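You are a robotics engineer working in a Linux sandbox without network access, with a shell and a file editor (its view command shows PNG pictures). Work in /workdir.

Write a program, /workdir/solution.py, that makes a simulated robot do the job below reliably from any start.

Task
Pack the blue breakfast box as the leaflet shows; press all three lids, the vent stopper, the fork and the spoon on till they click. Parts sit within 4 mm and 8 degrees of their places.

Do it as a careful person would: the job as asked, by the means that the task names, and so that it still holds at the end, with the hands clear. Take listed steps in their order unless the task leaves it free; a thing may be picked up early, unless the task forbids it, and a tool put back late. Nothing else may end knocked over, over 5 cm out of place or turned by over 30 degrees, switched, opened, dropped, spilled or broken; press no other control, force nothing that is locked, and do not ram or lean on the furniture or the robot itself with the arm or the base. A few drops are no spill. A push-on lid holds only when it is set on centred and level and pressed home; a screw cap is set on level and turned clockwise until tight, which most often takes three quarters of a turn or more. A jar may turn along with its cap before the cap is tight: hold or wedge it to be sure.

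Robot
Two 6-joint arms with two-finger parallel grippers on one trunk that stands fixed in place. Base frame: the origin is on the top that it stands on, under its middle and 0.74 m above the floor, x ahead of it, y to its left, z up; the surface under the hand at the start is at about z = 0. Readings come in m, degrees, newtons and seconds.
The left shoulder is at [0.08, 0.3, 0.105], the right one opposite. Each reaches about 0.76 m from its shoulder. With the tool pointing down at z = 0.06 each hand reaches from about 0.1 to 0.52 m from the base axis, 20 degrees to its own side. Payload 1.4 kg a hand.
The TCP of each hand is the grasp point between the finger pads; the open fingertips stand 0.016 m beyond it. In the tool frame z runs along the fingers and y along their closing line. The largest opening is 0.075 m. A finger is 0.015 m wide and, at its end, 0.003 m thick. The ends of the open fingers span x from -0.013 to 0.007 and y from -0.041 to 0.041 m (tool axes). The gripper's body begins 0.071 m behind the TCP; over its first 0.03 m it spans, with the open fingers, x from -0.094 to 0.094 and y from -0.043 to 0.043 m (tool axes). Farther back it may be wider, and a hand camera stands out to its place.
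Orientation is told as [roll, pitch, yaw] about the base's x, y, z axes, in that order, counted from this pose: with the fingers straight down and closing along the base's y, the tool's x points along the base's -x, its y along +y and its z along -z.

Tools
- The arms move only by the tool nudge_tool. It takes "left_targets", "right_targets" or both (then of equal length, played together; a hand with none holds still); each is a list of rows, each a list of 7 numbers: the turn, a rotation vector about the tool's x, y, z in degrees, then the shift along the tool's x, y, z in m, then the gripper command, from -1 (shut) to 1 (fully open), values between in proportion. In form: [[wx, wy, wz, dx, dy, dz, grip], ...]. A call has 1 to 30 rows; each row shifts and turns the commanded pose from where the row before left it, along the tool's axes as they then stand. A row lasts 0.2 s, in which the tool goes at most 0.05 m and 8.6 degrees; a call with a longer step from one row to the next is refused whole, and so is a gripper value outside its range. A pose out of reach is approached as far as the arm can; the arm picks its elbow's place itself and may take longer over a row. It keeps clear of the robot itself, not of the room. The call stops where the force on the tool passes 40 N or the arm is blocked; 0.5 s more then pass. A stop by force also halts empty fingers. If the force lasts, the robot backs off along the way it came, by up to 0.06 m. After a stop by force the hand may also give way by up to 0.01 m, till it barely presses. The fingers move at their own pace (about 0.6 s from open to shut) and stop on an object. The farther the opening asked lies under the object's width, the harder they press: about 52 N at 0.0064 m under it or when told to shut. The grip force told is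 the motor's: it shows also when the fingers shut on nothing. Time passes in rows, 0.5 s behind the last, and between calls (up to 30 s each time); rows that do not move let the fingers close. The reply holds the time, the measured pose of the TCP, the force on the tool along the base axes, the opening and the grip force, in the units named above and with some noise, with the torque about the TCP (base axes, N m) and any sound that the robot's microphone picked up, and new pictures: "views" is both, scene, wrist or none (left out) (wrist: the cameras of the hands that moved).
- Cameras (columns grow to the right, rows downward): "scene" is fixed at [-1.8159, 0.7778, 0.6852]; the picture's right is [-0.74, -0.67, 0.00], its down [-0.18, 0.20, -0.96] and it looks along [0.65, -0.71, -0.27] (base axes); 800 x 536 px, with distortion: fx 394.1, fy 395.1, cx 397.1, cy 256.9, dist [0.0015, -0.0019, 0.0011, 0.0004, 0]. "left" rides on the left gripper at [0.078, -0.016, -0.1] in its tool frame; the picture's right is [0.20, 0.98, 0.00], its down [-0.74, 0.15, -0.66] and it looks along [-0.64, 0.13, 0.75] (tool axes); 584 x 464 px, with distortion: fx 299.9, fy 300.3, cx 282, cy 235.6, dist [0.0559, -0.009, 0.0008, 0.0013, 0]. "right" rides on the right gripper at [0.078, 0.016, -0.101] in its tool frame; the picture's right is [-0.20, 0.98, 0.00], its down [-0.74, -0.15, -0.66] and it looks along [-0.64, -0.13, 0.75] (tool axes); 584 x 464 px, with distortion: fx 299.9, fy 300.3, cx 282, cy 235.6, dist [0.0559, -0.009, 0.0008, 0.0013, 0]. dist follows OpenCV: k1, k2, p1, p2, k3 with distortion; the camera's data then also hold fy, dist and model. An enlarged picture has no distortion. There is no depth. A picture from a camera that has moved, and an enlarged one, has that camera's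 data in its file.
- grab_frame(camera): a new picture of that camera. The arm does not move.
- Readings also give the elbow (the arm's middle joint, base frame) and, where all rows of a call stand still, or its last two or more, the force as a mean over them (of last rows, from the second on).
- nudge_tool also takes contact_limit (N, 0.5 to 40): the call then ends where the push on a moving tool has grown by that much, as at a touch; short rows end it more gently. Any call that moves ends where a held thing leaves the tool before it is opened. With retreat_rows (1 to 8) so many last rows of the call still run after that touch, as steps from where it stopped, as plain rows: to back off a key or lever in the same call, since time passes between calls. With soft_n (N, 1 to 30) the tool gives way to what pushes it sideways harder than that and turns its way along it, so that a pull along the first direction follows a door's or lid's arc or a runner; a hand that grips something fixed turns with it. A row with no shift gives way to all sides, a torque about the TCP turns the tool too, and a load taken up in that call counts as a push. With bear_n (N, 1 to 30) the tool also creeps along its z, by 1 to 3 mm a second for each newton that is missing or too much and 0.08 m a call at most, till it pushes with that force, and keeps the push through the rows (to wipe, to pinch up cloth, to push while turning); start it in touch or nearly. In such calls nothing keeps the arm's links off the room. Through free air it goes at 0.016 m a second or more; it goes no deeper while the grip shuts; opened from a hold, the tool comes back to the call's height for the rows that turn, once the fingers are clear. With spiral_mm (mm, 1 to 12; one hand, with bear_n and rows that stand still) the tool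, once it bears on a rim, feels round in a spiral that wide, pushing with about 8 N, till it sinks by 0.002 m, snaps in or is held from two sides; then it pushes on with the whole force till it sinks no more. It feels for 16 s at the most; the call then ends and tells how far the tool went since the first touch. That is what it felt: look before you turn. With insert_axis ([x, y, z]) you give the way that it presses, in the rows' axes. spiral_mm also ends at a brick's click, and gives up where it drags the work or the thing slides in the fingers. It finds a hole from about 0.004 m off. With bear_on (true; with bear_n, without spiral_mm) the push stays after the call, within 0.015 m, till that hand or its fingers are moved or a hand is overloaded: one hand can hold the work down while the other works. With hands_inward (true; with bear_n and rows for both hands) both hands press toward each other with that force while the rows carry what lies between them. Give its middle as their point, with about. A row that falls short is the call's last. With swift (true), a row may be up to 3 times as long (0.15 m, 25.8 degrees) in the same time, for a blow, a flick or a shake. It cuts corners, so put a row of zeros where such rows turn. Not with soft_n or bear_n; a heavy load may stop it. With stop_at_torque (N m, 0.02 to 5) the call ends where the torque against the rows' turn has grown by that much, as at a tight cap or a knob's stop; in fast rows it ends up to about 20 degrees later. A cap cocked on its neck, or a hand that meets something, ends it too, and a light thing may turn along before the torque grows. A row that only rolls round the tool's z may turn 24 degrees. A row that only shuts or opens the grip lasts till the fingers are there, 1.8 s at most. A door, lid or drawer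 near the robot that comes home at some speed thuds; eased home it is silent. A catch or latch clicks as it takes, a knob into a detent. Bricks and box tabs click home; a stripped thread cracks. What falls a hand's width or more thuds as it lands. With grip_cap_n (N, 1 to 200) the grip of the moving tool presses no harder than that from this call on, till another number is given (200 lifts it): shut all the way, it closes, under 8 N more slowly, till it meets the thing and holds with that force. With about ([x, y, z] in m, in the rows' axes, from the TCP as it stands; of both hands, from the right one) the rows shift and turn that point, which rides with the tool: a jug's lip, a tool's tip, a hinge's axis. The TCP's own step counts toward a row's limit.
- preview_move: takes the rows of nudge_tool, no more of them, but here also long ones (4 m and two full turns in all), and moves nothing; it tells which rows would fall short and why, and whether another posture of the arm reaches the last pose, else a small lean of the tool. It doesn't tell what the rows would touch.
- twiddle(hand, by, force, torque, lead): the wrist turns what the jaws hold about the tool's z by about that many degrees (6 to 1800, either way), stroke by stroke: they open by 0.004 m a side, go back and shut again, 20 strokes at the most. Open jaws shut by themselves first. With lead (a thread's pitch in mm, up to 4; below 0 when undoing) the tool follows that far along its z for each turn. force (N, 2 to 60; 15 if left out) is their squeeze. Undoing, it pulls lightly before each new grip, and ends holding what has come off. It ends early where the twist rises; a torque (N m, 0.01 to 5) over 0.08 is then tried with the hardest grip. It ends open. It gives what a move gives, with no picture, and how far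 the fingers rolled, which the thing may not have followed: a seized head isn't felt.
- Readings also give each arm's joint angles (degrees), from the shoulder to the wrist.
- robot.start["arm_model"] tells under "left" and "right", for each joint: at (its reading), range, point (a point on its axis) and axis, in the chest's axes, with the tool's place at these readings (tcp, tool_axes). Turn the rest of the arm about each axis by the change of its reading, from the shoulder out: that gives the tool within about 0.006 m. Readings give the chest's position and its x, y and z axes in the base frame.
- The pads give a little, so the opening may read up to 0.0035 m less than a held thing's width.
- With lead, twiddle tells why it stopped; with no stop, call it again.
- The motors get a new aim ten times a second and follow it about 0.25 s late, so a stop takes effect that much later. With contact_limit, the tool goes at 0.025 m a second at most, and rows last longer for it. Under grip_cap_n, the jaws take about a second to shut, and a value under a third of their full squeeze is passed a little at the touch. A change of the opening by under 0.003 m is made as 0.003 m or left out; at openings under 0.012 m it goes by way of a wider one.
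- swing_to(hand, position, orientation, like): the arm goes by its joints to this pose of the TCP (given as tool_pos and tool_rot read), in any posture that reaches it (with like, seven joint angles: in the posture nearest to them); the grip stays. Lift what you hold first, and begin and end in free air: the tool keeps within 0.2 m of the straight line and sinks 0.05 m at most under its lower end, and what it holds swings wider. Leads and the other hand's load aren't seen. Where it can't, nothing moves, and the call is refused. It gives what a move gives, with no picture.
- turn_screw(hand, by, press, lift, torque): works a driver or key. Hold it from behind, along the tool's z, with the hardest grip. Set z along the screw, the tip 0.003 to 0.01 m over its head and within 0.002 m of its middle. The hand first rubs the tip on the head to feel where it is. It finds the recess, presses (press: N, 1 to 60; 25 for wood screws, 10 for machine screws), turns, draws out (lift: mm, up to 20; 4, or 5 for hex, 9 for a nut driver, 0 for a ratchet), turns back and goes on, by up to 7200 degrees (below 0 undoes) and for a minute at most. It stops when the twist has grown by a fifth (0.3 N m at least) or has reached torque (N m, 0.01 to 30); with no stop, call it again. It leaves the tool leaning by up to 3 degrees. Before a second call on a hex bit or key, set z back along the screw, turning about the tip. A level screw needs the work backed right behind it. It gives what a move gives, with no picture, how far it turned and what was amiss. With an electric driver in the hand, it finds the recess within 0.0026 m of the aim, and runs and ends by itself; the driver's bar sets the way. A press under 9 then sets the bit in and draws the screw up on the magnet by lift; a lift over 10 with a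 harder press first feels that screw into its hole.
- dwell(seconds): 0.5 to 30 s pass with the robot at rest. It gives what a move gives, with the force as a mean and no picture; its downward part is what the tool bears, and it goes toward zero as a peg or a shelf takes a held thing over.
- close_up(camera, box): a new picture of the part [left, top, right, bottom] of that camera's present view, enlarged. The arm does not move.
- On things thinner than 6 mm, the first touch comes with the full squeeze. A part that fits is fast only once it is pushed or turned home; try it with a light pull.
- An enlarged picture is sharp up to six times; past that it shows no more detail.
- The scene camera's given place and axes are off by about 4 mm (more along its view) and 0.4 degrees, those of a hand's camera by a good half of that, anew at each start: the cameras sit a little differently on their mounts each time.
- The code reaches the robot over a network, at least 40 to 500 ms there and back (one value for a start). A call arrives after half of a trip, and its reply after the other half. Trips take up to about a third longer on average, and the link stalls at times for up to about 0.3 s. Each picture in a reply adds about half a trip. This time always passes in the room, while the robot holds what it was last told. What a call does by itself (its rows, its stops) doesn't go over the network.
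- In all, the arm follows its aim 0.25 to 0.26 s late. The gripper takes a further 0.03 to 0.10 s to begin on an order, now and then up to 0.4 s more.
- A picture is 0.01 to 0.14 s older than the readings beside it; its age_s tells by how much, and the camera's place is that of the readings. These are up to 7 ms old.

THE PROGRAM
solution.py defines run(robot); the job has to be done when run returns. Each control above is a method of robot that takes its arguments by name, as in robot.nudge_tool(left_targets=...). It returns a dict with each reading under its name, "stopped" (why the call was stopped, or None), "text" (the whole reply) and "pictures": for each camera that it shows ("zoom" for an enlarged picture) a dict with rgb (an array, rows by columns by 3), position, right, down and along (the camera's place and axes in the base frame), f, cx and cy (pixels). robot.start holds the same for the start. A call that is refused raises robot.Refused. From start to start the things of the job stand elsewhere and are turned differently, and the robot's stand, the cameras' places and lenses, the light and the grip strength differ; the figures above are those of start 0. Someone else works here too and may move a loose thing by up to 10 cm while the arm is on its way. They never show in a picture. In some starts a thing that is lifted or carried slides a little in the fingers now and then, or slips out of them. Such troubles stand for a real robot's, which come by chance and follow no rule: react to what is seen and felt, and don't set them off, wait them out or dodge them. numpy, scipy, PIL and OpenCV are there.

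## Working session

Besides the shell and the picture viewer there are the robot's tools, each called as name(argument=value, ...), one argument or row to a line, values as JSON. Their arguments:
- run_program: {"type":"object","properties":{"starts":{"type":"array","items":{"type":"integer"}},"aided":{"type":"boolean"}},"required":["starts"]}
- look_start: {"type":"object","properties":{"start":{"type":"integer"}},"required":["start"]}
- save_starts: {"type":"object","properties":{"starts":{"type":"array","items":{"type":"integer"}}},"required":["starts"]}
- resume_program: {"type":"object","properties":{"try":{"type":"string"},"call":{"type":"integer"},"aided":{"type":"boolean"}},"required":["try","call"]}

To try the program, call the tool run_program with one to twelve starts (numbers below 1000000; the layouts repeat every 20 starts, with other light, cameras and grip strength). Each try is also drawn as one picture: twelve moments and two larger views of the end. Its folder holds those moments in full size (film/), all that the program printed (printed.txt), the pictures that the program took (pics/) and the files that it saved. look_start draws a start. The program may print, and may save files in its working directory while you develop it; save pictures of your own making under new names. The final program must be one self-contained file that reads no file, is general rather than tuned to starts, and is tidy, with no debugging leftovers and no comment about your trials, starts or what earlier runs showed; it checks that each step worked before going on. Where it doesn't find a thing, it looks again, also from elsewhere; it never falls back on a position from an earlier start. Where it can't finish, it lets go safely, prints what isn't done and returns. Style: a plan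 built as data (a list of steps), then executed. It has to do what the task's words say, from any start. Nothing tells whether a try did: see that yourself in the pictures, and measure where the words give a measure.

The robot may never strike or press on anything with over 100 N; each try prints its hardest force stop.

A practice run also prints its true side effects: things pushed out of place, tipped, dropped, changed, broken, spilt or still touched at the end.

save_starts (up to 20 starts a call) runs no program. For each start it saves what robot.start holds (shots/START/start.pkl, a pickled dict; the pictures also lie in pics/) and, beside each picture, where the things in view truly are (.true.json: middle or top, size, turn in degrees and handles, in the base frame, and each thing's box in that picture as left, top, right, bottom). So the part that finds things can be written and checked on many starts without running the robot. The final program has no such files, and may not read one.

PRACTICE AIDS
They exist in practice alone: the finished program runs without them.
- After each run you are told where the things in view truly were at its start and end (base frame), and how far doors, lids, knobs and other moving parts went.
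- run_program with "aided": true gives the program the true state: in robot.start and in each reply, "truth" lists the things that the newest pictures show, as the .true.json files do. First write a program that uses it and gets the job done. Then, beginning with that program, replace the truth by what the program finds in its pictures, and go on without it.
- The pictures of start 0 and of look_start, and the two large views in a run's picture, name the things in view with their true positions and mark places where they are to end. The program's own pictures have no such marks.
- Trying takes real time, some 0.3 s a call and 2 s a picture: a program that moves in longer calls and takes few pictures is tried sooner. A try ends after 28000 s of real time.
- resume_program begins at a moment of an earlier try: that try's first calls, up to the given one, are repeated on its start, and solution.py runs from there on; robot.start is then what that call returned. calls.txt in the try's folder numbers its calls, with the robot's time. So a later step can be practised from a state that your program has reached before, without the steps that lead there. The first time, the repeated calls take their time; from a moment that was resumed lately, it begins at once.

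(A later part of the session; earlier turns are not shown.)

run_program(
  starts=[0,1,2,3,4,5,6,8,9,10,13,15],
)

```text
start 0: the program ran to its end; ended at 70 s after 34 calls; force stops 0; side effects: none; picture: runs/008_start0/film.png
truly, at the start (base frame, m): blue breakfast box middle [0.306, -0.043, 0.028], turned -97.0 degrees; long divider middle [0.404, 0.128, 0.033], turned -90.0 degrees; short divider middle [0.259, 0.13, 0.033], turned 0.0 degrees; green dip pot middle [0.135, 0.151, 0.018], turned -166.0 degrees; red dip pot middle [0.234, 0.295, 0.028], turned -90.0 degrees; toasted sandwich middle [0.501, 0.359, 0.024], turned -55.0 degrees; toasted sandwich middle [0.173, 0.007, 0.016], turned -111.0 degrees; red pot lid middle [0.291, 0.379, 0.015], turned -117.0 degrees; box lid middle [0.461, -0.399, 0.026], turned -171.0 degrees; orange fork middle [0.234, -0.309, 0.023], turned -90.0 degrees; orange spoon middle [0.294, -0.308, 0.023], turned -90.0 degrees; black packing board middle [0.344, -0.355, 0.009], turned -90.0 degrees; grey packing board middle [0.344, 0.235, 0.013], turned -90.0 degrees; white salad board middle [0.316, -0.36, -0.158], turned -90.0 degrees; beech toast board middle [0.316, 0.22, -0.137], turned -90.0 degrees; leaflet middle [0.609, -0.066, 0.133], turned -91.0 degrees
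truly, at the end (base frame, m): blue breakfast box middle [0.306, -0.043, 0.028], turned -97.0 degrees; long divider middle [0.404, 0.128, 0.033], turned -90.0 degrees; short divider middle [0.259, 0.13, 0.033], turned 0.0 degrees; green dip pot middle [0.135, 0.151, 0.018], turned -166.0 degrees; red dip pot middle [0.234, 0.295, 0.028], turned -90.0 degrees; toasted sandwich middle [0.501, 0.359, 0.024], turned -55.0 degrees; toasted sandwich middle [0.173, 0.007, 0.016], turned -111.0 degrees; red pot lid middle [0.291, 0.379, 0.015], turned -117.0 degrees; box lid middle [0.461, -0.399, 0.026], turned -171.0 degrees; orange vent stopper middle [0.163, -0.28, 0.009], turned -146.0 degrees; orange fork middle [0.234, -0.309, 0.023], turned -90.0 degrees; orange spoon middle [0.294, -0.308, 0.023], turned -90.0 degrees; napkin middle [0.326, -0.62, 0.024], its own corners [[0.333, -0.635, 0.001], [0.389, -0.701, 0.005], [0.402, -0.629, 0.031], [0.207, -0.533, 0.003]], 23% lying open; black packing board middle [0.344, -0.355, 0.009], turned -90.0 degrees; grey packing board middle [0.344, 0.235, 0.013], turned -90.0 degrees; white salad board middle [0.316, -0.36, -0.158], turned -90.0 degrees

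start 1: the program ran to its end; ended at 72 s after 34 calls; force stops 0; side effects: none; picture: runs/008_start1/film.png
truly, at the start (base frame, m): blue breakfast box middle [0.326, 0.015, 0.028], turned -97.0 degrees; long divider middle [0.404, 0.228, 0.033], turned -90.0 degrees; green dip pot middle [0.24, 0.146, 0.021], turned -1.0 degrees; red dip pot middle [0.234, 0.395, 0.028], turned -90.0 degrees; toasted sandwich middle [0.159, 0.455, 0.016], turned -91.0 degrees; toasted sandwich middle [0.519, 0.322, 0.021], turned -109.0 degrees; green pot lid middle [0.314, 0.31, 0.015], turned -90.0 degrees; red pot lid middle [0.144, 0.194, 0.005], turned 165.0 degrees; box lid middle [0.404, -0.225, 0.026], turned -90.0 degrees; orange fork middle [0.234, -0.209, 0.023], turned -90.0 degrees; orange spoon middle [0.294, -0.208, 0.023], turned -90.0 degrees; grey packing board middle [0.344, 0.335, 0.013], turned -90.0 degrees; black packing board middle [0.344, -0.255, 0.009], turned -90.0 degrees; napkin middle [0.326, -0.52, 0.024], its own corners [[0.333, -0.535, 0.001], [0.389, -0.601, 0.005], [0.402, -0.529, 0.031], [0.207, -0.433, 0.003]], 23% lying open; leaflet middle [0.596, 0.04, 0.133], turned -90.0 degrees; black parts board middle [0.384, 0.35, -0.271], turned -90.0 degrees
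truly, at the end (base frame, m): blue breakfast box middle [0.326, 0.015, 0.028], turned -97.0 degrees; long divider middle [0.404, 0.228, 0.033], turned -90.0 degrees; green dip pot middle [0.24, 0.146, 0.021], turned -1.0 degrees; red dip pot middle [0.234, 0.395, 0.028], turned -90.0 degrees; toasted sandwich middle [0.159, 0.455, 0.016], turned -91.0 degrees; toasted sandwich middle [0.519, 0.322, 0.021], turned -109.0 degrees; green pot lid middle [0.314, 0.31, 0.015], turned -90.0 degrees; red pot lid middle [0.144, 0.194, 0.005], turned 165.0 degrees; box lid middle [0.404, -0.225, 0.026], turned -90.0 degrees; orange fork middle [0.234, -0.209, 0.023], turned -90.0 degrees; orange spoon middle [0.294, -0.208, 0.023], turned -90.0 degrees; napkin middle [0.326, -0.52, 0.024], its own corners [[0.333, -0.535, 0.001], [0.389, -0.601, 0.005], [0.402, -0.529, 0.031], [0.207, -0.433, 0.003]], 23% lying open; grey packing board middle [0.344, 0.335, 0.013], turned -90.0 degrees; black packing board middle [0.344, -0.255, 0.009], turned -90.0 degrees
left [-30. -24. 127.  75. -36.  87.] 0.004033418736862628 t: 10.6
left_tool_pos: [0.2724, 0.327, 0.1661]
left_tool_rot: [4.6, 35.7, -114.7]
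left_ft_force: [-0.2, 1.0, -1.5]
left_torque: [0.0, 0.0, -0.02]
left_width: 0.0749
left_gripper_force: 0.1
left_joint angles: [31.2, -23.3, 0.0, 126.6, 75.6, 125.9, -85.4]
left_elbow: [-0.0121, 0.3441, 0.348]
right_too
left [ 22.  -6.  87.  80.  36. -85.] 0.004465340897134998 t: 30.2
left_tool_pos: [0.3689, 0.2785, 0.2884]
left_tool_rot: [-26.0, 31.7, 93.2]
left_ft_force: [2.9, 2.6, 3.8]
left_torque: [-0.02, 0.02, -0.04]
left_width: 0.0749
left_gripper_force: 0.0
left_joint angles: [-21.5, -6.8, 0.0, 88.4, 79.1, 54.1, 85.6]
left_elbow: [0.0489, 0.296, 0.367]
right_tool_p

start 2: the program ran to its end; ended at 61 s after 34 calls; force stops 0; side effects: none; picture: runs/008_start2/film.png
truly, at the start (base frame, m): blue breakfast box middle [0.327, -0.044, 0.028], turned -98.0 degrees; long divider middle [0.404, 0.128, 0.033], turned -90.0 degrees; short divider middle [0.259, 0.13, 0.033], turned 0.0 degrees; green dip pot middle [0.151, 0.164, 0.018], turned 115.0 degrees; red dip pot middle [0.234, 0.295, 0.028], turned -90.0 degrees; toasted sandwich middle [0.34, 0.293, 0.026], turned 19.0 degrees; toasted sandwich middle [0.181, 0.005, 0.016], turned -160.0 degrees; red pot lid middle [0.332, 0.384, 0.015], turned -77.0 degrees; box lid middle [0.381, -0.314, 0.026], turned -94.0 degrees; orange fork middle [0.212, -0.285, 0.023], turned -94.0 degrees; orange spoon middle [0.272, -0.289, 0.023], turned -94.0 degrees; grey packing board middle [0.344, 0.235, 0.013], turned -90.0 degrees; black packing board middle [0.319, -0.339, 0.009], turned -94.0 degrees; leaflet middle [0.6, -0.051, 0.133], turned -90.0 degrees; napkin middle [0.326, -0.62, 0.024], its own corners [[0.333, -0.635, 0.001], [0.389, -0.701, 0.005], [0.402, -0.629, 0.031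], [0.207, -0.533, 0.003]], 23% lying open
truly, at the end (base frame, m): blue breakfast box middle [0.327, -0.044, 0.028], turned -98.0 degrees; long divider middle [0.404, 0.128, 0.033], turned -90.0 degrees; short divider middle [0.259, 0.13, 0.033], turned 0.0 degrees; red dip pot middle [0.234, 0.295, 0.028], turned -90.0 degrees; toasted sandwich middle [0.34, 0.293, 0.026], turned 19.0 degrees; toasted sandwich middle [0.181, 0.005, 0.016], turned -160.0 degrees; green pot lid middle [0.314, 0.21, 0.015], turned -90.0 degrees; red pot lid middle [0.332, 0.384, 0.015], turned -77.0 degrees; box lid middle [0.381, -0.314, 0.026], turned -94.0 degrees; orange fork middle [0.212, -0.285, 0.023], turned -94.0 degrees; orange spoon middle [0.272, -0.289, 0.023], turned -94.0 degrees; napkin middle [0.326, -0.62, 0.024], its own corners [[0.333, -0.635, 0.001], [0.389, -0.701, 0.005], [0.402, -0.629, 0.031], [0.207, -0.533, 0.003]], 23% lying open; black packing board middle [0.319, -0.339, 0.009], turned -94.0 degrees; grey packing board middle [0.344, 0.235, 0.013], turned -90.0 degrees

start 3: the program ran to its end; ended at 57 s after 34 calls; force stops 0; side effects: none; picture: runs/008_start3/film.png
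truly, at the start (base frame, m): blue breakfast box middle [0.281, -0.025, 0.028], turned -107.0 degrees; long divider middle [0.354, 0.178, 0.033], turned -90.0 degrees; short divider middle [0.209, 0.18, 0.033], turned 0.0 degrees; green dip pot middle [0.382, 0.473, 0.021], turned 175.0 degrees; red dip pot middle [0.184, 0.345, 0.028], turned -90.0 degrees; toasted sandwich middle [0.405, 0.367, 0.026], turned -7.0 degrees; toasted sandwich middle [0.373, 0.291, 0.026], turned -170.0 degrees; green pot lid middle [0.264, 0.26, 0.015], turned -90.0 degrees; red pot lid middle [0.131, 0.182, 0.012], turned 78.0 degrees; box lid middle [0.342, -0.275, 0.026], turned -88.0 degrees; orange fork middle [0.172, -0.264, 0.023], turned -88.0 degrees; orange spoon middle [0.232, -0.262, 0.023], turned -88.0 degrees; grey packing board middle [0.294, 0.285, 0.013], turned -90.0 degrees; black packing board middle [0.283, -0.307, 0.009], turned -88.0 degrees; leaflet middle [0.566, -0.034, 0.133], turned -91.0 degrees; napkin middle [0.276, -0.57, 0.024], its own corners [[0.283, -0.585, 0.001], [0.339, -0.651, 0.005], [0.352, -0.579, 0.031], [0.157, -0.483, 0.003]], 23% lying open
truly, at the end (base frame, m): blue breakfast box middle [0.281, -0.025, 0.028], turned -107.0 degrees; long divider middle [0.354, 0.178, 0.033], turned -90.0 degrees; green dip pot middle [0.382, 0.473, 0.021], turned 175.0 degrees; red dip pot middle [0.184, 0.345, 0.028], turned -90.0 degrees; toasted sandwich middle [0.405, 0.367, 0.026], turned -7.0 degrees; toasted sandwich middle [0.373, 0.291, 0.026], turned -170.0 degrees; green pot lid middle [0.264, 0.26, 0.015], turned -90.0 degrees; red pot lid middle [0.131, 0.182, 0.012], turned 78.0 degrees; box lid middle [0.342, -0.275, 0.026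], turned -88.0 degrees; orange fork middle [0.172, -0.264, 0.023], turned -88.0 degrees; orange spoon middle [0.232, -0.262, 0.023], turned -88.0 degrees; napkin middle [0.276, -0.57, 0.024], its own corners [[0.283, -0.585, 0.001], [0.339, -0.651, 0.005], [0.352, -0.579, 0.031], [0.157, -0.483, 0.003]], 23% lying open; black packing board middle [0.283, -0.307, 0.009], turned -88.0 degrees; grey packing board middle [0.294, 0.285, 0.013], turned -90.0 degrees

start 4: the program ran to its end; ended at 59 s after 34 calls; force stops 0; side effects: none; picture: runs/008_start4/film.png
truly, at the start (base frame, m): blue breakfast box middle [0.322, 0.031, 0.028], turned -73.0 degrees; long divider middle [0.404, 0.228, 0.033], turned -90.0 degrees; green dip pot middle [0.233, 0.189, 0.028], turned -86.0 degrees; toasted sandwich middle [0.451, 0.381, 0.026], turned -62.0 degrees; toasted sandwich middle [0.306, 0.483, 0.026], turned -41.0 degrees; green pot lid middle [0.314, 0.31, 0.015], turned -90.0 degrees; box lid middle [0.404, -0.225, 0.026], turned -90.0 degrees; orange vent stopper middle [0.446, -0.073, 0.009], turned -44.0 degrees; grey packing board middle [0.344, 0.335, 0.013], turned -90.0 degrees; black packing board middle [0.344, -0.255, 0.009], turned -90.0 degrees; napkin middle [0.326, -0.52, 0.024], its own corners [[0.333, -0.535, 0.001], [0.389, -0.601, 0.005], [0.402, -0.529, 0.031], [0.207, -0.433, 0.003]], 23% lying open; leaflet middle [0.617, 0.02, 0.133], turned -91.0 degrees
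truly, at the end (base frame, m): blue breakfast box middle [0.322, 0.031, 0.028], turned -73.0 degrees; long divider middle [0.404, 0.228, 0.033], turned -90.0 degrees; green dip pot middle [0.233, 0.189, 0.028], turned -86.0 degrees; toasted sandwich middle [0.451, 0.381, 0.026], turned -62.0 degrees; toasted sandwich middle [0.306, 0.483, 0.026], turned -41.0 degrees; green pot lid middle [0.314, 0.31, 0.015], turned -90.0 degrees; box lid middle [0.404, -0.225, 0.026], turned -90.0 degrees; napkin middle [0.326, -0.52, 0.024], its own corners [[0.333, -0.535, 0.001], [0.389, -0.601, 0.005], [0.402, -0.529, 0.031], [0.207, -0.433, 0.003]], 23% lying open; grey packing board middle [0.344, 0.335, 0.013], turned -90.0 degrees; black packing board middle [0.344, -0.255, 0.009], turned -90.0 degrees

start 5: the program ran to its end; ended at 65 s after 34 calls; force stops 0; side effects: none; picture: runs/008_start5/film.png
truly, at the start (base frame, m): blue breakfast box middle [0.341, -0.057, 0.028], turned -98.0 degrees; long divider middle [0.404, 0.128, 0.033], turned -90.0 degrees; short divider middle [0.259, 0.13, 0.033], turned 0.0 degrees; green dip pot middle [0.385, 0.295, 0.028], turned -43.0 degrees; red dip pot middle [0.234, 0.295, 0.028], turned -90.0 degrees; toasted sandwich middle [0.484, 0.338, 0.026], turned 50.0 degrees; toasted sandwich middle [0.334, 0.4, 0.023], turned -78.0 degrees; red pot lid middle [0.134, 0.182, 0.005], turned -126.0 degrees; box lid middle [0.378, -0.319, 0.026], turned -88.0 degrees; orange fork middle [0.207, -0.31, 0.023], turned -88.0 degrees; orange spoon middle [0.267, -0.307, 0.023], turned -88.0 degrees; grey packing board middle [0.344, 0.235, 0.013], turned -90.0 degrees; black packing board middle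 [0.319, -0.352, 0.009], turned -88.0 degrees; leaflet middle [0.607, -0.068, 0.133], turned -87.0 degrees; napkin middle [0.326, -0.62, 0.024], its own corners [[0.333, -0.635, 0.001], [0.389, -0.701, 0.005], [0.402, -0.629, 0.031], [0.207, -0.533, 0.003]], 23% lying open
truly, at the end (base frame, m): blue breakfast box middle [0.341, -0.057, 0.028], turned -98.0 degrees; long divider middle [0.404, 0.128, 0.033], turned -90.0 degrees; short divider middle [0.259, 0.13, 0.033], turned 0.0 degrees; green dip pot middle [0.385, 0.295, 0.028], turned -43.0 degrees; red dip pot middle [0.234, 0.295, 0.028], turned -90.0 degrees; toasted sandwich middle [0.484, 0.338, 0.026], turned 50.0 degrees; toasted sandwich middle [0.334, 0.4, 0.023], turned -78.0 degrees; red pot lid middle [0.134, 0.182, 0.005], turned -126.0 degrees; box lid middle [0.378, -0.319, 0.026], turned -88.0 degrees; orange vent stopper middle [0.186, -0.492, 0.019], turned 122.0 degrees; orange fork middle [0.207, -0.31, 0.023], turned -88.0 degrees; orange spoon middle [0.267, -0.307, 0.023], turned -88.0 degrees; napkin middle [0.326, -0.62, 0.024], its own corners [[0.333, -0.635, 0.001], [0.389, -0.701, 0.005], [0.402, -0.629, 0.031], [0.207, -0.533, 0.003]], 23% lying open; black packing board middle [0.319, -0.352, 0.009], turned -88.0 degrees; grey packing board middle [0.344, 0.235, 0.013], turned -90.0 degrees

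start 6: the program ran to its end; ended at 56 s after 34 calls; force stops 0; side effects: none; picture: runs/008_start6/film.png
truly, at the start (base frame, m): blue breakfast box middle [0.286, 0.203, 0.028], turned -90.0 degrees; long divider middle [0.354, 0.378, 0.033], turned -90.0 degrees; short divider middle [0.209, 0.38, 0.033], turned 0.0 degrees; green dip pot middle [0.101, 0.532, 0.018], turned 6.0 degrees; red dip pot middle [0.184, 0.545, 0.028], turned -90.0 degrees; toasted sandwich middle [0.461, 0.559, 0.023], turned 127.0 degrees; toasted sandwich middle [0.358, 0.567, 0.026], turned -105.0 degrees; green pot lid middle [0.264, 0.46, 0.015], turned -90.0 degrees; red pot lid middle [0.397, 0.431, 0.015], turned -2.0 degrees; box lid middle [0.391, -0.117, 0.026], turned 167.0 degrees; orange fork middle [0.172, -0.039, 0.023], turned -93.0 degrees; orange spoon middle [0.231, -0.042, 0.023], turned -93.0 degrees; napkin middle [0.276, -0.37, 0.024], its own corners [[0.283, -0.385, 0.001], [0.339, -0.451, 0.005], [0.352, -0.379, 0.031], [0.157, -0.283, 0.003]], 23% lying open; grey packing board middle [0.294, 0.485, 0.013], turned -90.0 degrees; black packing board middle [0.279, -0.091, 0.009], turned -93.0 degrees
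truly, at the end (base frame, m): blue breakfast box middle [0.286, 0.203, 0.028], turned -90.0 degrees; long divider middle [0.354, 0.378, 0.033], turned -90.0 degrees; short divider middle [0.209, 0.38, 0.033], turned 0.0 degrees; green dip pot middle [0.101, 0.532, 0.018], turned 6.0 degrees; red dip pot middle [0.184, 0.545, 0.028], turned -90.0 degrees; toasted sandwich middle [0.461, 0.559, 0.023], turned 127.0 degrees; toasted sandwich middle [0.358, 0.567, 0.026], turned -105.0 degrees; green pot lid middle [0.264, 0.46, 0.015], turned -90.0 degrees; box lid middle [0.391, -0.117, 0.026], turned 167.0 degrees; orange fork middle [0.172, -0.039, 0.023], turned -93.0 degrees; orange spoon middle [0.231, -0.042, 0.023], turned -93.0 degrees; napkin middle [0.276, -0.37, 0.024], its own corners [[0.283, -0.385, 0.001], [0.339, -0.451, 0.005], [0.352, -0.379, 0.031], [0.157, -0.283, 0.003]], 23% lying open; grey packing board middle [0.294, 0.485, 0.013], turned -90.0 degrees

start 8: the program ran to its end; ended at 59 s after 34 calls; force stops 0; side effects: none; picture: runs/008_start8/film.png
truly, at the start (base frame, m): blue breakfast box middle [0.301, -0.072, 0.028], turned -95.0 degrees; long divider middle [0.404, 0.128, 0.033], turned -90.0 degrees; short divider middle [0.259, 0.13, 0.033], turned 0.0 degrees; green dip pot middle [0.385, 0.397, 0.024], turned 157.0 degrees; red dip pot middle [0.234, 0.295, 0.028], turned -90.0 degrees; toasted sandwich middle [0.22, 0.391, 0.025], turned 165.0 degrees; toasted sandwich middle [0.493, 0.198, 0.026], turned 165.0 degrees; green pot lid middle [0.314, 0.21, 0.015], turned -90.0 degrees; red pot lid middle [0.189, 0.091, 0.011], turned 85.0 degrees; box lid middle [0.384, -0.321, 0.026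], turned -91.0 degrees; orange fork middle [0.214, -0.303, 0.023], turned -91.0 degrees; orange spoon middle [0.274, -0.304, 0.023], turned -91.0 degrees; grey packing board middle [0.344, 0.235, 0.013], turned -90.0 degrees; black packing board middle [0.324, -0.351, 0.009], turned -91.0 degrees; leaflet middle [0.596, -0.06, 0.133], turned -90.0 degrees; napkin middle [0.326, -0.62, 0.024], its own corners [[0.333, -0.635, 0.001], [0.389, -0.701, 0.005], [0.402, -0.629, 0.031], [0.207, -0.533, 0.003]], 23% lying open
truly, at the end (base frame, m): blue breakfast box middle [0.301, -0.072, 0.028], turned -95.0 degrees; long divider middle [0.404, 0.128, 0.033], turned -90.0 degrees; short divider middle [0.259, 0.13, 0.033], turned 0.0 degrees; green dip pot middle [0.385, 0.397, 0.024], turned 157.0 degrees; toasted sandwich middle [0.22, 0.391, 0.025], turned 165.0 degrees; toasted sandwich middle [0.493, 0.198, 0.026], turned 165.0 degrees; green pot lid middle [0.314, 0.21, 0.015], turned -90.0 degrees; box lid middle [0.384, -0.321, 0.026], turned -91.0 degrees; orange vent stopper middle [0.186, -0.411, 0.019], turned -101.0 degrees; orange fork middle [0.214, -0.303, 0.023], turned -91.0 degrees; orange spoon middle [0.274, -0.304, 0.023], turned -91.0 degrees; napkin middle [0.326, -0.62, 0.024], its own corners [[0.333, -0.635, 0.001], [0.389, -0.701, 0.005], [0.402, -0.629, 0.031], [0.207, -0.533, 0.003]], 23% lying open; black packing board middle [0.324, -0.351, 0.009], turned -91.0 degrees; grey packing board middle [0.344, 0.235, 0.013], turned -90.0 degrees

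start 9: the program ran to its end; ended at 60 s after 34 calls; force stops 0; side effects: none; picture: runs/008_start9/film.png
truly, at the start (base frame, m): blue breakfast box middle [0.334, -0.075, 0.028], turned -84.0 degrees; long divider middle [0.404, 0.128, 0.033], turned -90.0 degrees; short divider middle [0.259, 0.13, 0.033], turned 0.0 degrees; green dip pot middle [0.31, 0.072, 0.024], turned 130.0 degrees; red dip pot middle [0.234, 0.295, 0.028], turned -90.0 degrees; toasted sandwich middle [0.139, 0.161, 0.016], turned 44.0 degrees; toasted sandwich middle [0.342, 0.306, 0.026], turned -93.0 degrees; green pot lid middle [0.314, 0.21, 0.015], turned -90.0 degrees; red pot lid middle [0.416, 0.279, 0.015], turned -73.0 degrees; box lid middle [0.404, -0.325, 0.026], turned -90.0 degrees; orange vent stopper middle [0.244, -0.443, 0.019], turned -112.0 degrees; orange fork middle [0.234, -0.309, 0.023], turned -90.0 degrees; orange spoon middle [0.294, -0.308, 0.023], turned -90.0 degrees; grey packing board middle [0.344, 0.235, 0.013], turned -90.0 degrees; black packing board middle [0.344, -0.355, 0.009], turned -90.0 degrees; leaflet middle [0.612, -0.042, 0.133], turned -88.0 degrees
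truly, at the end (base frame, m): blue breakfast box middle [0.334, -0.075, 0.028], turned -84.0 degrees; long divider middle [0.404, 0.128, 0.033], turned -90.0 degrees; short divider middle [0.259, 0.13, 0.033], turned 0.0 degrees; green dip pot middle [0.31, 0.072, 0.024], turned 130.0 degrees; red dip pot middle [0.234, 0.295, 0.028], turned -90.0 degrees; toasted sandwich middle [0.139, 0.161, 0.016], turned 44.0 degrees; toasted sandwich middle [0.342, 0.306, 0.026], turned -93.0 degrees; green pot lid middle [0.314, 0.21, 0.015], turned -90.0 degrees; red pot lid middle [0.416, 0.279, 0.015], turned -73.0 degrees; box lid middle [0.404, -0.325, 0.026], turned -90.0 degrees; orange vent stopper middle [0.244, -0.443, 0.019], turned -112.0 degrees; orange fork middle [0.234, -0.309, 0.023], turned -90.0 degrees; orange spoon middle [0.294, -0.308, 0.023], turned -90.0 degrees; napkin middle [0.326, -0.62, 0.024], its own corners [[0.333, -0.635, 0.001], [0.389, -0.701, 0.005], [0.402, -0.629, 0.031], [0.207, -0.533, 0.003]], 23% lying open; black packing board middle [0.344, -0.355, 0.009], turned -90.0 degrees; grey packing board middle [0.344, 0.235, 0.013], turned -90.0 degrees

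start 10: the program ran to its end; ended at 55 s after 34 calls; force stops 0; side effects: none; picture: runs/008_start10/film.png
truly, at the start (base frame, m): blue breakfast box middle [0.333, -0.009, 0.028], turned -91.0 degrees; long divider middle [0.404, 0.178, 0.033], turned -90.0 degrees; short divider middle [0.259, 0.18, 0.033], turned 0.0 degrees; green dip pot middle [0.175, 0.222, 0.023], turned -60.0 degrees; red dip pot middle [0.234, 0.345, 0.028], turned -90.0 degrees; toasted sandwich middle [0.48, 0.363, 0.026], turned -103.0 degrees; toasted sandwich middle [0.34, 0.355, 0.026], turned -24.0 degrees; red pot lid middle [0.196, 0.132, 0.011], turned 121.0 degrees; box lid middle [0.392, -0.255, 0.026], turned -94.0 degrees; orange fork middle [0.224, -0.228, 0.023], turned -94.0 degrees; orange spoon middle [0.284, -0.232, 0.023], turned -94.0 degrees; grey packing board middle [0.344, 0.285, 0.013], turned -90.0 degrees; black packing board middle [0.331, -0.281, 0.009], turned -94.0 degrees; napkin middle [0.326, -0.57, 0.024], its own corners [[0.333, -0.585, 0.001], [0.389, -0.651, 0.005], [0.402, -0.579, 0.031], [0.207, -0.483, 0.003]], 23% lying open; leaflet middle [0.602, 0.003, 0.133], turned -89.0 degrees
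truly, at the end (base frame, m): blue breakfast box middle [0.333, -0.009, 0.028], turned -91.0 degrees; long divider middle [0.404, 0.178, 0.033], turned -90.0 degrees; green dip pot middle [0.175, 0.222, 0.023], turned -60.0 degrees; red dip pot middle [0.234, 0.345, 0.028], turned -90.0 degrees; toasted sandwich middle [0.48, 0.363, 0.026], turned -103.0 degrees; toasted sandwich middle [0.34, 0.355, 0.026], turned -24.0 degrees; green pot lid middle [0.314, 0.26, 0.015], turned -90.0 degrees; red pot lid middle [0.196, 0.132, 0.011], turned 121.0 degrees; box lid middle [0.392, -0.255, 0.026], turned -94.0 degrees; orange fork middle [0.224, -0.228, 0.023], turned -94.0 degrees; orange spoon middle [0.284, -0.232, 0.023], turned -94.0 degrees; napkin middle [0.326, -0.57, 0.024], its own corners [[0.333, -0.585, 0.001], [0.389, -0.651, 0.005], [0.402, -0.579, 0.031], [0.207, -0.483, 0.003]], 23% lying open; black packing board middle [0.331, -0.281, 0.009], turned -94.0 degrees; grey packing board middle [0.344, 0.285, 0.013], turned -90.0 degrees

start 13: the program ran to its end; ended at 57 s after 34 calls; force stops 0; side effects: none; picture: runs/008_start13/film.png
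truly, at the start (base frame, m): blue breakfast box middle [0.344, 0.14, 0.028], turned -90.0 degrees; long divider middle [0.404, 0.328, 0.033], turned -90.0 degrees; short divider middle [0.259, 0.33, 0.033], turned 0.0 degrees; green dip pot middle [0.452, 0.211, 0.018], turned -44.0 degrees; red dip pot middle [0.234, 0.495, 0.028], turned -90.0 degrees; toasted sandwich middle [0.456, 0.479, 0.026], turned 20.0 degrees; toasted sandwich middle [0.202, 0.235, 0.016], turned 86.0 degrees; green pot lid middle [0.314, 0.41, 0.015], turned -90.0 degrees; red pot lid middle [0.483, 0.4, 0.015], turned 87.0 degrees; box lid middle [0.439, -0.186, 0.026], turned -89.0 degrees; orange vent stopper middle [0.212, 0.031, 0.009], turned -47.0 degrees; orange fork middle [0.234, -0.109, 0.023], turned -90.0 degrees; orange spoon middle [0.294, -0.108, 0.023], turned -90.0 degrees; napkin middle [0.326, -0.42, 0.024], its own corners [[0.333, -0.435, 0.001], [0.389, -0.501, 0.005], [0.402, -0.429, 0.031], [0.207, -0.333, 0.003]], 23% lying open; grey packing board middle [0.344, 0.435, 0.013], turned -90.0 degrees; black packing board middle [0.344, -0.155, 0.009], turned -90.0 degrees
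truly, at the end (base frame, m): blue breakfast box middle [0.344, 0.14, 0.028], turned -90.0 degrees; long divider middle [0.404, 0.328, 0.033], turned -90.0 degrees; green dip pot middle [0.452, 0.211, 0.018], turned -44.0 degrees; toasted sandwich middle [0.456, 0.479, 0.026], turned 20.0 degrees; green pot lid middle [0.314, 0.41, 0.015], turned -90.0 degrees; red pot lid middle [0.483, 0.4, 0.015], turned 87.0 degrees; box lid middle [0.439, -0.186, 0.026], turned -89.0 degrees; orange vent stopper middle [0.212, 0.031, 0.009], turned -47.0 degrees; orange fork middle [0.234, -0.109, 0.023], turned -90.0 degrees; orange spoon middle [0.294, -0.108, 0.023], turned -90.0 degrees; napkin middle [0.326, -0.42, 0.024], its own corners [[0.333, -0.435, 0.001], [0.389, -0.501, 0.005], [0.402, -0.429, 0.031], [0.207, -0.333, 0.003]], 23% lying open; grey packing board middle [0.344, 0.435, 0.013], turned -90.0 degrees

start 15: the program ran to its end; ended at 55 s after 34 calls; force stops 0; side effects: none; picture: runs/008_start15/film.png
truly, at the start (base frame, m): blue breakfast box middle [0.327, 0.06, 0.028], turned -98.0 degrees; long divider middle [0.404, 0.228, 0.033], turned -90.0 degrees; green dip pot middle [0.453, 0.504, 0.023], turned 83.0 degrees; red dip pot middle [0.234, 0.395, 0.028], turned -90.0 degrees; toasted sandwich middle [0.474, 0.351, 0.026], turned -153.0 degrees; toasted sandwich middle [0.166, 0.138, 0.016], turned -100.0 degrees; green pot lid middle [0.314, 0.31, 0.015], turned -90.0 degrees; red pot lid middle [0.191, 0.28, 0.014], turned 141.0 degrees; box lid middle [0.404, -0.225, 0.026], turned -90.0 degrees; orange fork middle [0.234, -0.209, 0.023], turned -90.0 degrees; orange spoon middle [0.294, -0.208,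 0.023], turned -90.0 degrees; grey packing board middle [0.344, 0.335, 0.013], turned -90.0 degrees; black packing board middle [0.344, -0.255, 0.009], turned -90.0 degrees; napkin middle [0.326, -0.52, 0.024], its own corners [[0.333, -0.535, 0.001], [0.389, -0.601, 0.005], [0.402, -0.529, 0.031], [0.207, -0.433, 0.003]], 23% lying open; leaflet middle [0.609, 0.019, 0.133], turned -91.0 degrees
truly, at the end (base frame, m): blue breakfast box middle [0.327, 0.06, 0.028], turned -98.0 degrees; long divider middle [0.404, 0.228, 0.033], turned -90.0 degrees; short divider middle [0.259, 0.23, 0.033], turned 0.0 degrees; green dip pot middle [0.453, 0.504, 0.023], turned 83.0 degrees; red dip pot middle [0.234, 0.395, 0.028], turned -90.0 degrees; toasted sandwich middle [0.474, 0.351, 0.026], turned -153.0 degrees; toasted sandwich middle [0.166, 0.138, 0.016], turned -100.0 degrees; green pot lid middle [0.314, 0.31, 0.015], turned -90.0 degrees; red pot lid middle [0.191, 0.28, 0.014], turned 141.0 degrees; box lid middle [0.404, -0.225, 0.026], turned -90.0 degrees; orange fork middle [0.234, -0.209, 0.023], turned -90.0 degrees; orange spoon middle [0.294, -0.208, 0.023], turned -90.0 degrees; napkin middle [0.326, -0.52, 0.024], its own corners [[0.333, -0.535, 0.001], [0.389, -0.601, 0.005], [0.402, -0.529, 0.031], [0.207, -0.433, 0.003]], 23% lying open; grey packing board middle [0.344, 0.335, 0.013], turned -90.0 degrees; black packing board middle [0.344, -0.255, 0.009], turned -90.0 degrees
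right [ 30. -24. 127.  75.  36. -87.] 0.00414701725603061 t: 36.4
left_tool_pos: [0.1361, 0.4977, 0.2342]
left_tool_rot: [-33.7, 35.4, -174.2]
left_ft_force: [0.2, 0.1, -0.4]
left_torque: [-0.02, -0.02, -0.02]
left_width: 0.075
left_gripper_force: 0.1
left_joint angles: [-107.6, -47.2, 0.0, 127.9, 66.1, 54.2, 100.2]
left_elbow: [0.113, 0.1341, 0.2841]
righ
right [ 14.   6.  80.  79. -39.  93.] 0.004438978904717583 t: 49.5
left_tool_pos: [0.1361, 0.4977, 0.2341]
left_tool_rot: [-33.7, 35.4, -174.2]
left_ft_force: [0.0, -0.6, -0.4]
left_torque: [0.01, -0.02, -0.04]
left_width: 0.075
left_gripper_force: 0.0
left_joint angles: [-107.6, -47.2, 0.0, 127.9, 66.1, 54.2, 100.3]
left_elbow: [0.113, 0.1341, 0.2841]
righ
```

```bash
cd /workdir; ls runs/008_start0/pics | head -12; ls runs
```

```text
000_left.json
000_left.png
000_right.json
000_right.png
000_scene.json
000_scene.png
002_zoom.json
002_zoom.png
005_zoom.json
005_zoom.png
007_zoom.json
007_zoom.png
002_start1
003_start7
004_start7
005_start12
005_start7
006_start7
007_start7
008_start0
008_start1
008_start10
008_start13
008_start15
008_start2
008_start3
008_start4
008_start5
008_start6
008_start8
008_start9
```

```bash
cd /workdir; ls; ls src dev runs; cat src/a_geom.py; cat src/b_chain.py
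```

```text
dev
mont.py
pics
runs
shots
solution.py
src
start0
tab.py
v
dev:
__pycache__
build.py
errfit.py
kin.py
leaf.py
mot.py
rec.py
rect.py
sfm.py
sheet.py
surv.py

runs:
002_start1
003_start7
004_start7
005_start12
005_start7
006_start7
007_start7
008_start0
008_start1
008_start10
008_start13
008_start15
008_start2
008_start3
008_start4
008_start5
008_start6
008_start8
008_start9

src:
a_geom.py
b_chain.py
"""Pack the breakfast box as its leaflet shows.

Each arm first looks over the table and calibrates itself on the grain of the
wood. Parts are found by colour and measured by fitting their outlines. PLAN,
at the end of the file, lists the steps; each is checked by sight and repeated
if its part is not in place. Lengths are in m and angles in rad, except in the
shape tables, which are in mm.
"""
from dataclasses import dataclass, field

import cv2
import numpy as np
from scipy.optimize import least_squares
from scipy.spatial import ConvexHull
from scipy.spatial.transform import Rotation

MM = 0.001
DEG = np.pi / 180
UP = np.array([0.0, 0.0, 1.0])


class Setback(Exception):
    """An attempt went wrong; the step may be tried again."""


# ------------------------------------------------------------------ geometry

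def pose(rotation=None, position=None):
    T = np.eye(4)
    if rotation is not None:
        T[:3, :3] = rotation
    if position is not None:
        T[:3, 3] = position
    return T


def turn(vector):
    """The pose that turns by this rotation vector."""
    return pose(cv2.Rodrigues(np.array(vector, float))[0])


def shift(x=0.0, y=0.0, z=0.0):
    return pose(position=[x, y, z])


def spin(axis, angle):
    """Turns about axis 0, 1 or 2; angle may be an array."""
    angle = np.asarray(angle, float)
    T = np.zeros(angle.shape + (4, 4))
    i, j = (axis + 1) % 3, (axis + 2) % 3
    T[..., axis, axis] = T[..., 3, 3] = 1
    T[..., i, i] = T[..., j, j] = np.cos(angle)
    T[..., j, i] = np.sin(angle)
    T[..., i, j] = -T[..., j, i]
    return T


def inverse(T):
    return np.linalg.inv(T)


def apply(T, points):
    return points @ np.swapaxes(T[..., :3, :3], -1, -2) + T[..., None, :3, 3]


def rotvec(T):
    return Rotation.from_matrix(T[..., :3, :3]).as_rotvec()


def twist(T):
    """A pose as six numbers: rotation vector and shift."""
    return np.r_[rotvec(T), T[:3, 3]]


def untwist(x):
    return shift(*x[3:]) @ turn(x[:3])


def norm(v):
    return np.linalg.norm(v, axis=-1)


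def unit(v):
    return v / np.maximum(norm(v), 1e-12)[..., None]


def yaw_of(T):
    return np.arctan2(T[1, 0], T[0, 0])


def lean_of(T):
    return np.arccos(np.clip(T[2, 2], -1, 1))


def wrap(angle, period=2 * np.pi):
    return (angle + period / 2) % period - period / 2


def ramp(value, low, high):
    """0 at low, 1 at high, in proportion between."""
    return np.clip((value - low) / (high - low), 0, 1)


DOWN = spin(1, np.pi)


# ---------------------------------------------------------------- kinematics

class Chain:
    """An arm's joints: swing, shoulder, elbow, wrist pitch, side tilt and roll."""

    def __init__(self, start, hand):
        model = start['arm_model'][hand]
        real = [0, 1, 3, 4, 5, 6]
        at = np.radians(model['at'])[real]
        point = np.array(model['point'])[real] + start['chest position']
        axis = unit(np.array(model['axis'])[real])
        tool = pose(np.array(model['tool_axes']).T, np.add(model['tcp'], start['chest position']))
        side = np.sign(axis[0, 2])
        ends = (np.radians(model['range'])[real] - np.array([[0, 0, 0, 0, np.pi / 2, 0]]).T)
        self.limits = np.sort(ends * np.array([[side, 1, 1, 1, side, side]]).T, axis=1)
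        self.base = np.r_[point[0, :2], point[1, 2]]
        self.offset = norm(point[1] - self.base)
        self.upper, self.fore = norm(point[2] - point[1]), norm(point[3] - point[2])
        elbow = np.arctan2(np.cross(point[2] - point[1], point[3] - point[2]) @ axis[2],
                           (point[2] - point[1]) @ (point[3] - point[2]))
        self.crank = at[2] - elbow
        wrist = point[4] + axis[4] * ((point[5] - point[4]) @ axis[4])
        self.neck = norm(wrist - point[3])
        self.hand = shift(*(tool[:3, 3] - wrist) @ tool[:3, :3])

    def frames(self, q):
        """The frames at the shoulder, elbow, forearm's end, wrist and tool."""
        q = np.moveaxis(np.asarray(q, float), -1, 0)
        shoulder = shift(*self.base) @ spin(2, q[0]) @ shift(x=self.offset) @ spin(1, q[1])
        elbow = shoulder @ shift(z=self.upper) @ spin(1, q[2] - self.crank)
        end = elbow @ shift(z=self.fore) @ spin(1, q[3] + self.crank)
        wrist = end @ shift(z=self.neck) @ spin(0, q[4]) @ spin(2, q[5])
        return shoulder, elbow, end, wrist, wrist @ self.hand

    def forward(self, q):
        return self.frames(q)[-1]

    def solve(self, T):
        """The joint angles for tool poses; the elbow's is nan where out of reach."""
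        wrist = T @ inverse(self.hand)
        p = wrist[..., :3, 3] - self.base
        swing = np.arctan2(p[..., 1], p[..., 0])
        local = spin(2, -swing) @ wrist
        tilt = -np.arcsin(np.clip(local[..., 1, 2], -1, 1))
        pitch = np.arctan2(local[..., 0, 2], local[..., 2, 2]) % (2 * np.pi)
        roll = np.arctan2(local[..., 1, 0], local[..., 1, 1])
        out = np.hypot(p[..., 0], p[..., 1]) - self.offset - self.neck * np.sin(pitch)
        high = p[..., 2] - self.neck * np.cos(pitch)
        cos = (out ** 2 + high ** 2 - self.upper ** 2 - self.fore ** 2) / (2 * self.upper * self.fore)
        bend = np.arccos(np.where(np.abs(cos) < 1, cos, np.nan))
        shoulder = np.arctan2(out, high) - np.arctan2(self.fore * np.sin(bend), self.upper + self.fore * cos)
        elbow = bend + self.crank
        return np.stack([swing, shoulder, elbow, pitch - shoulder - elbow, tilt, roll], axis=-1)
```

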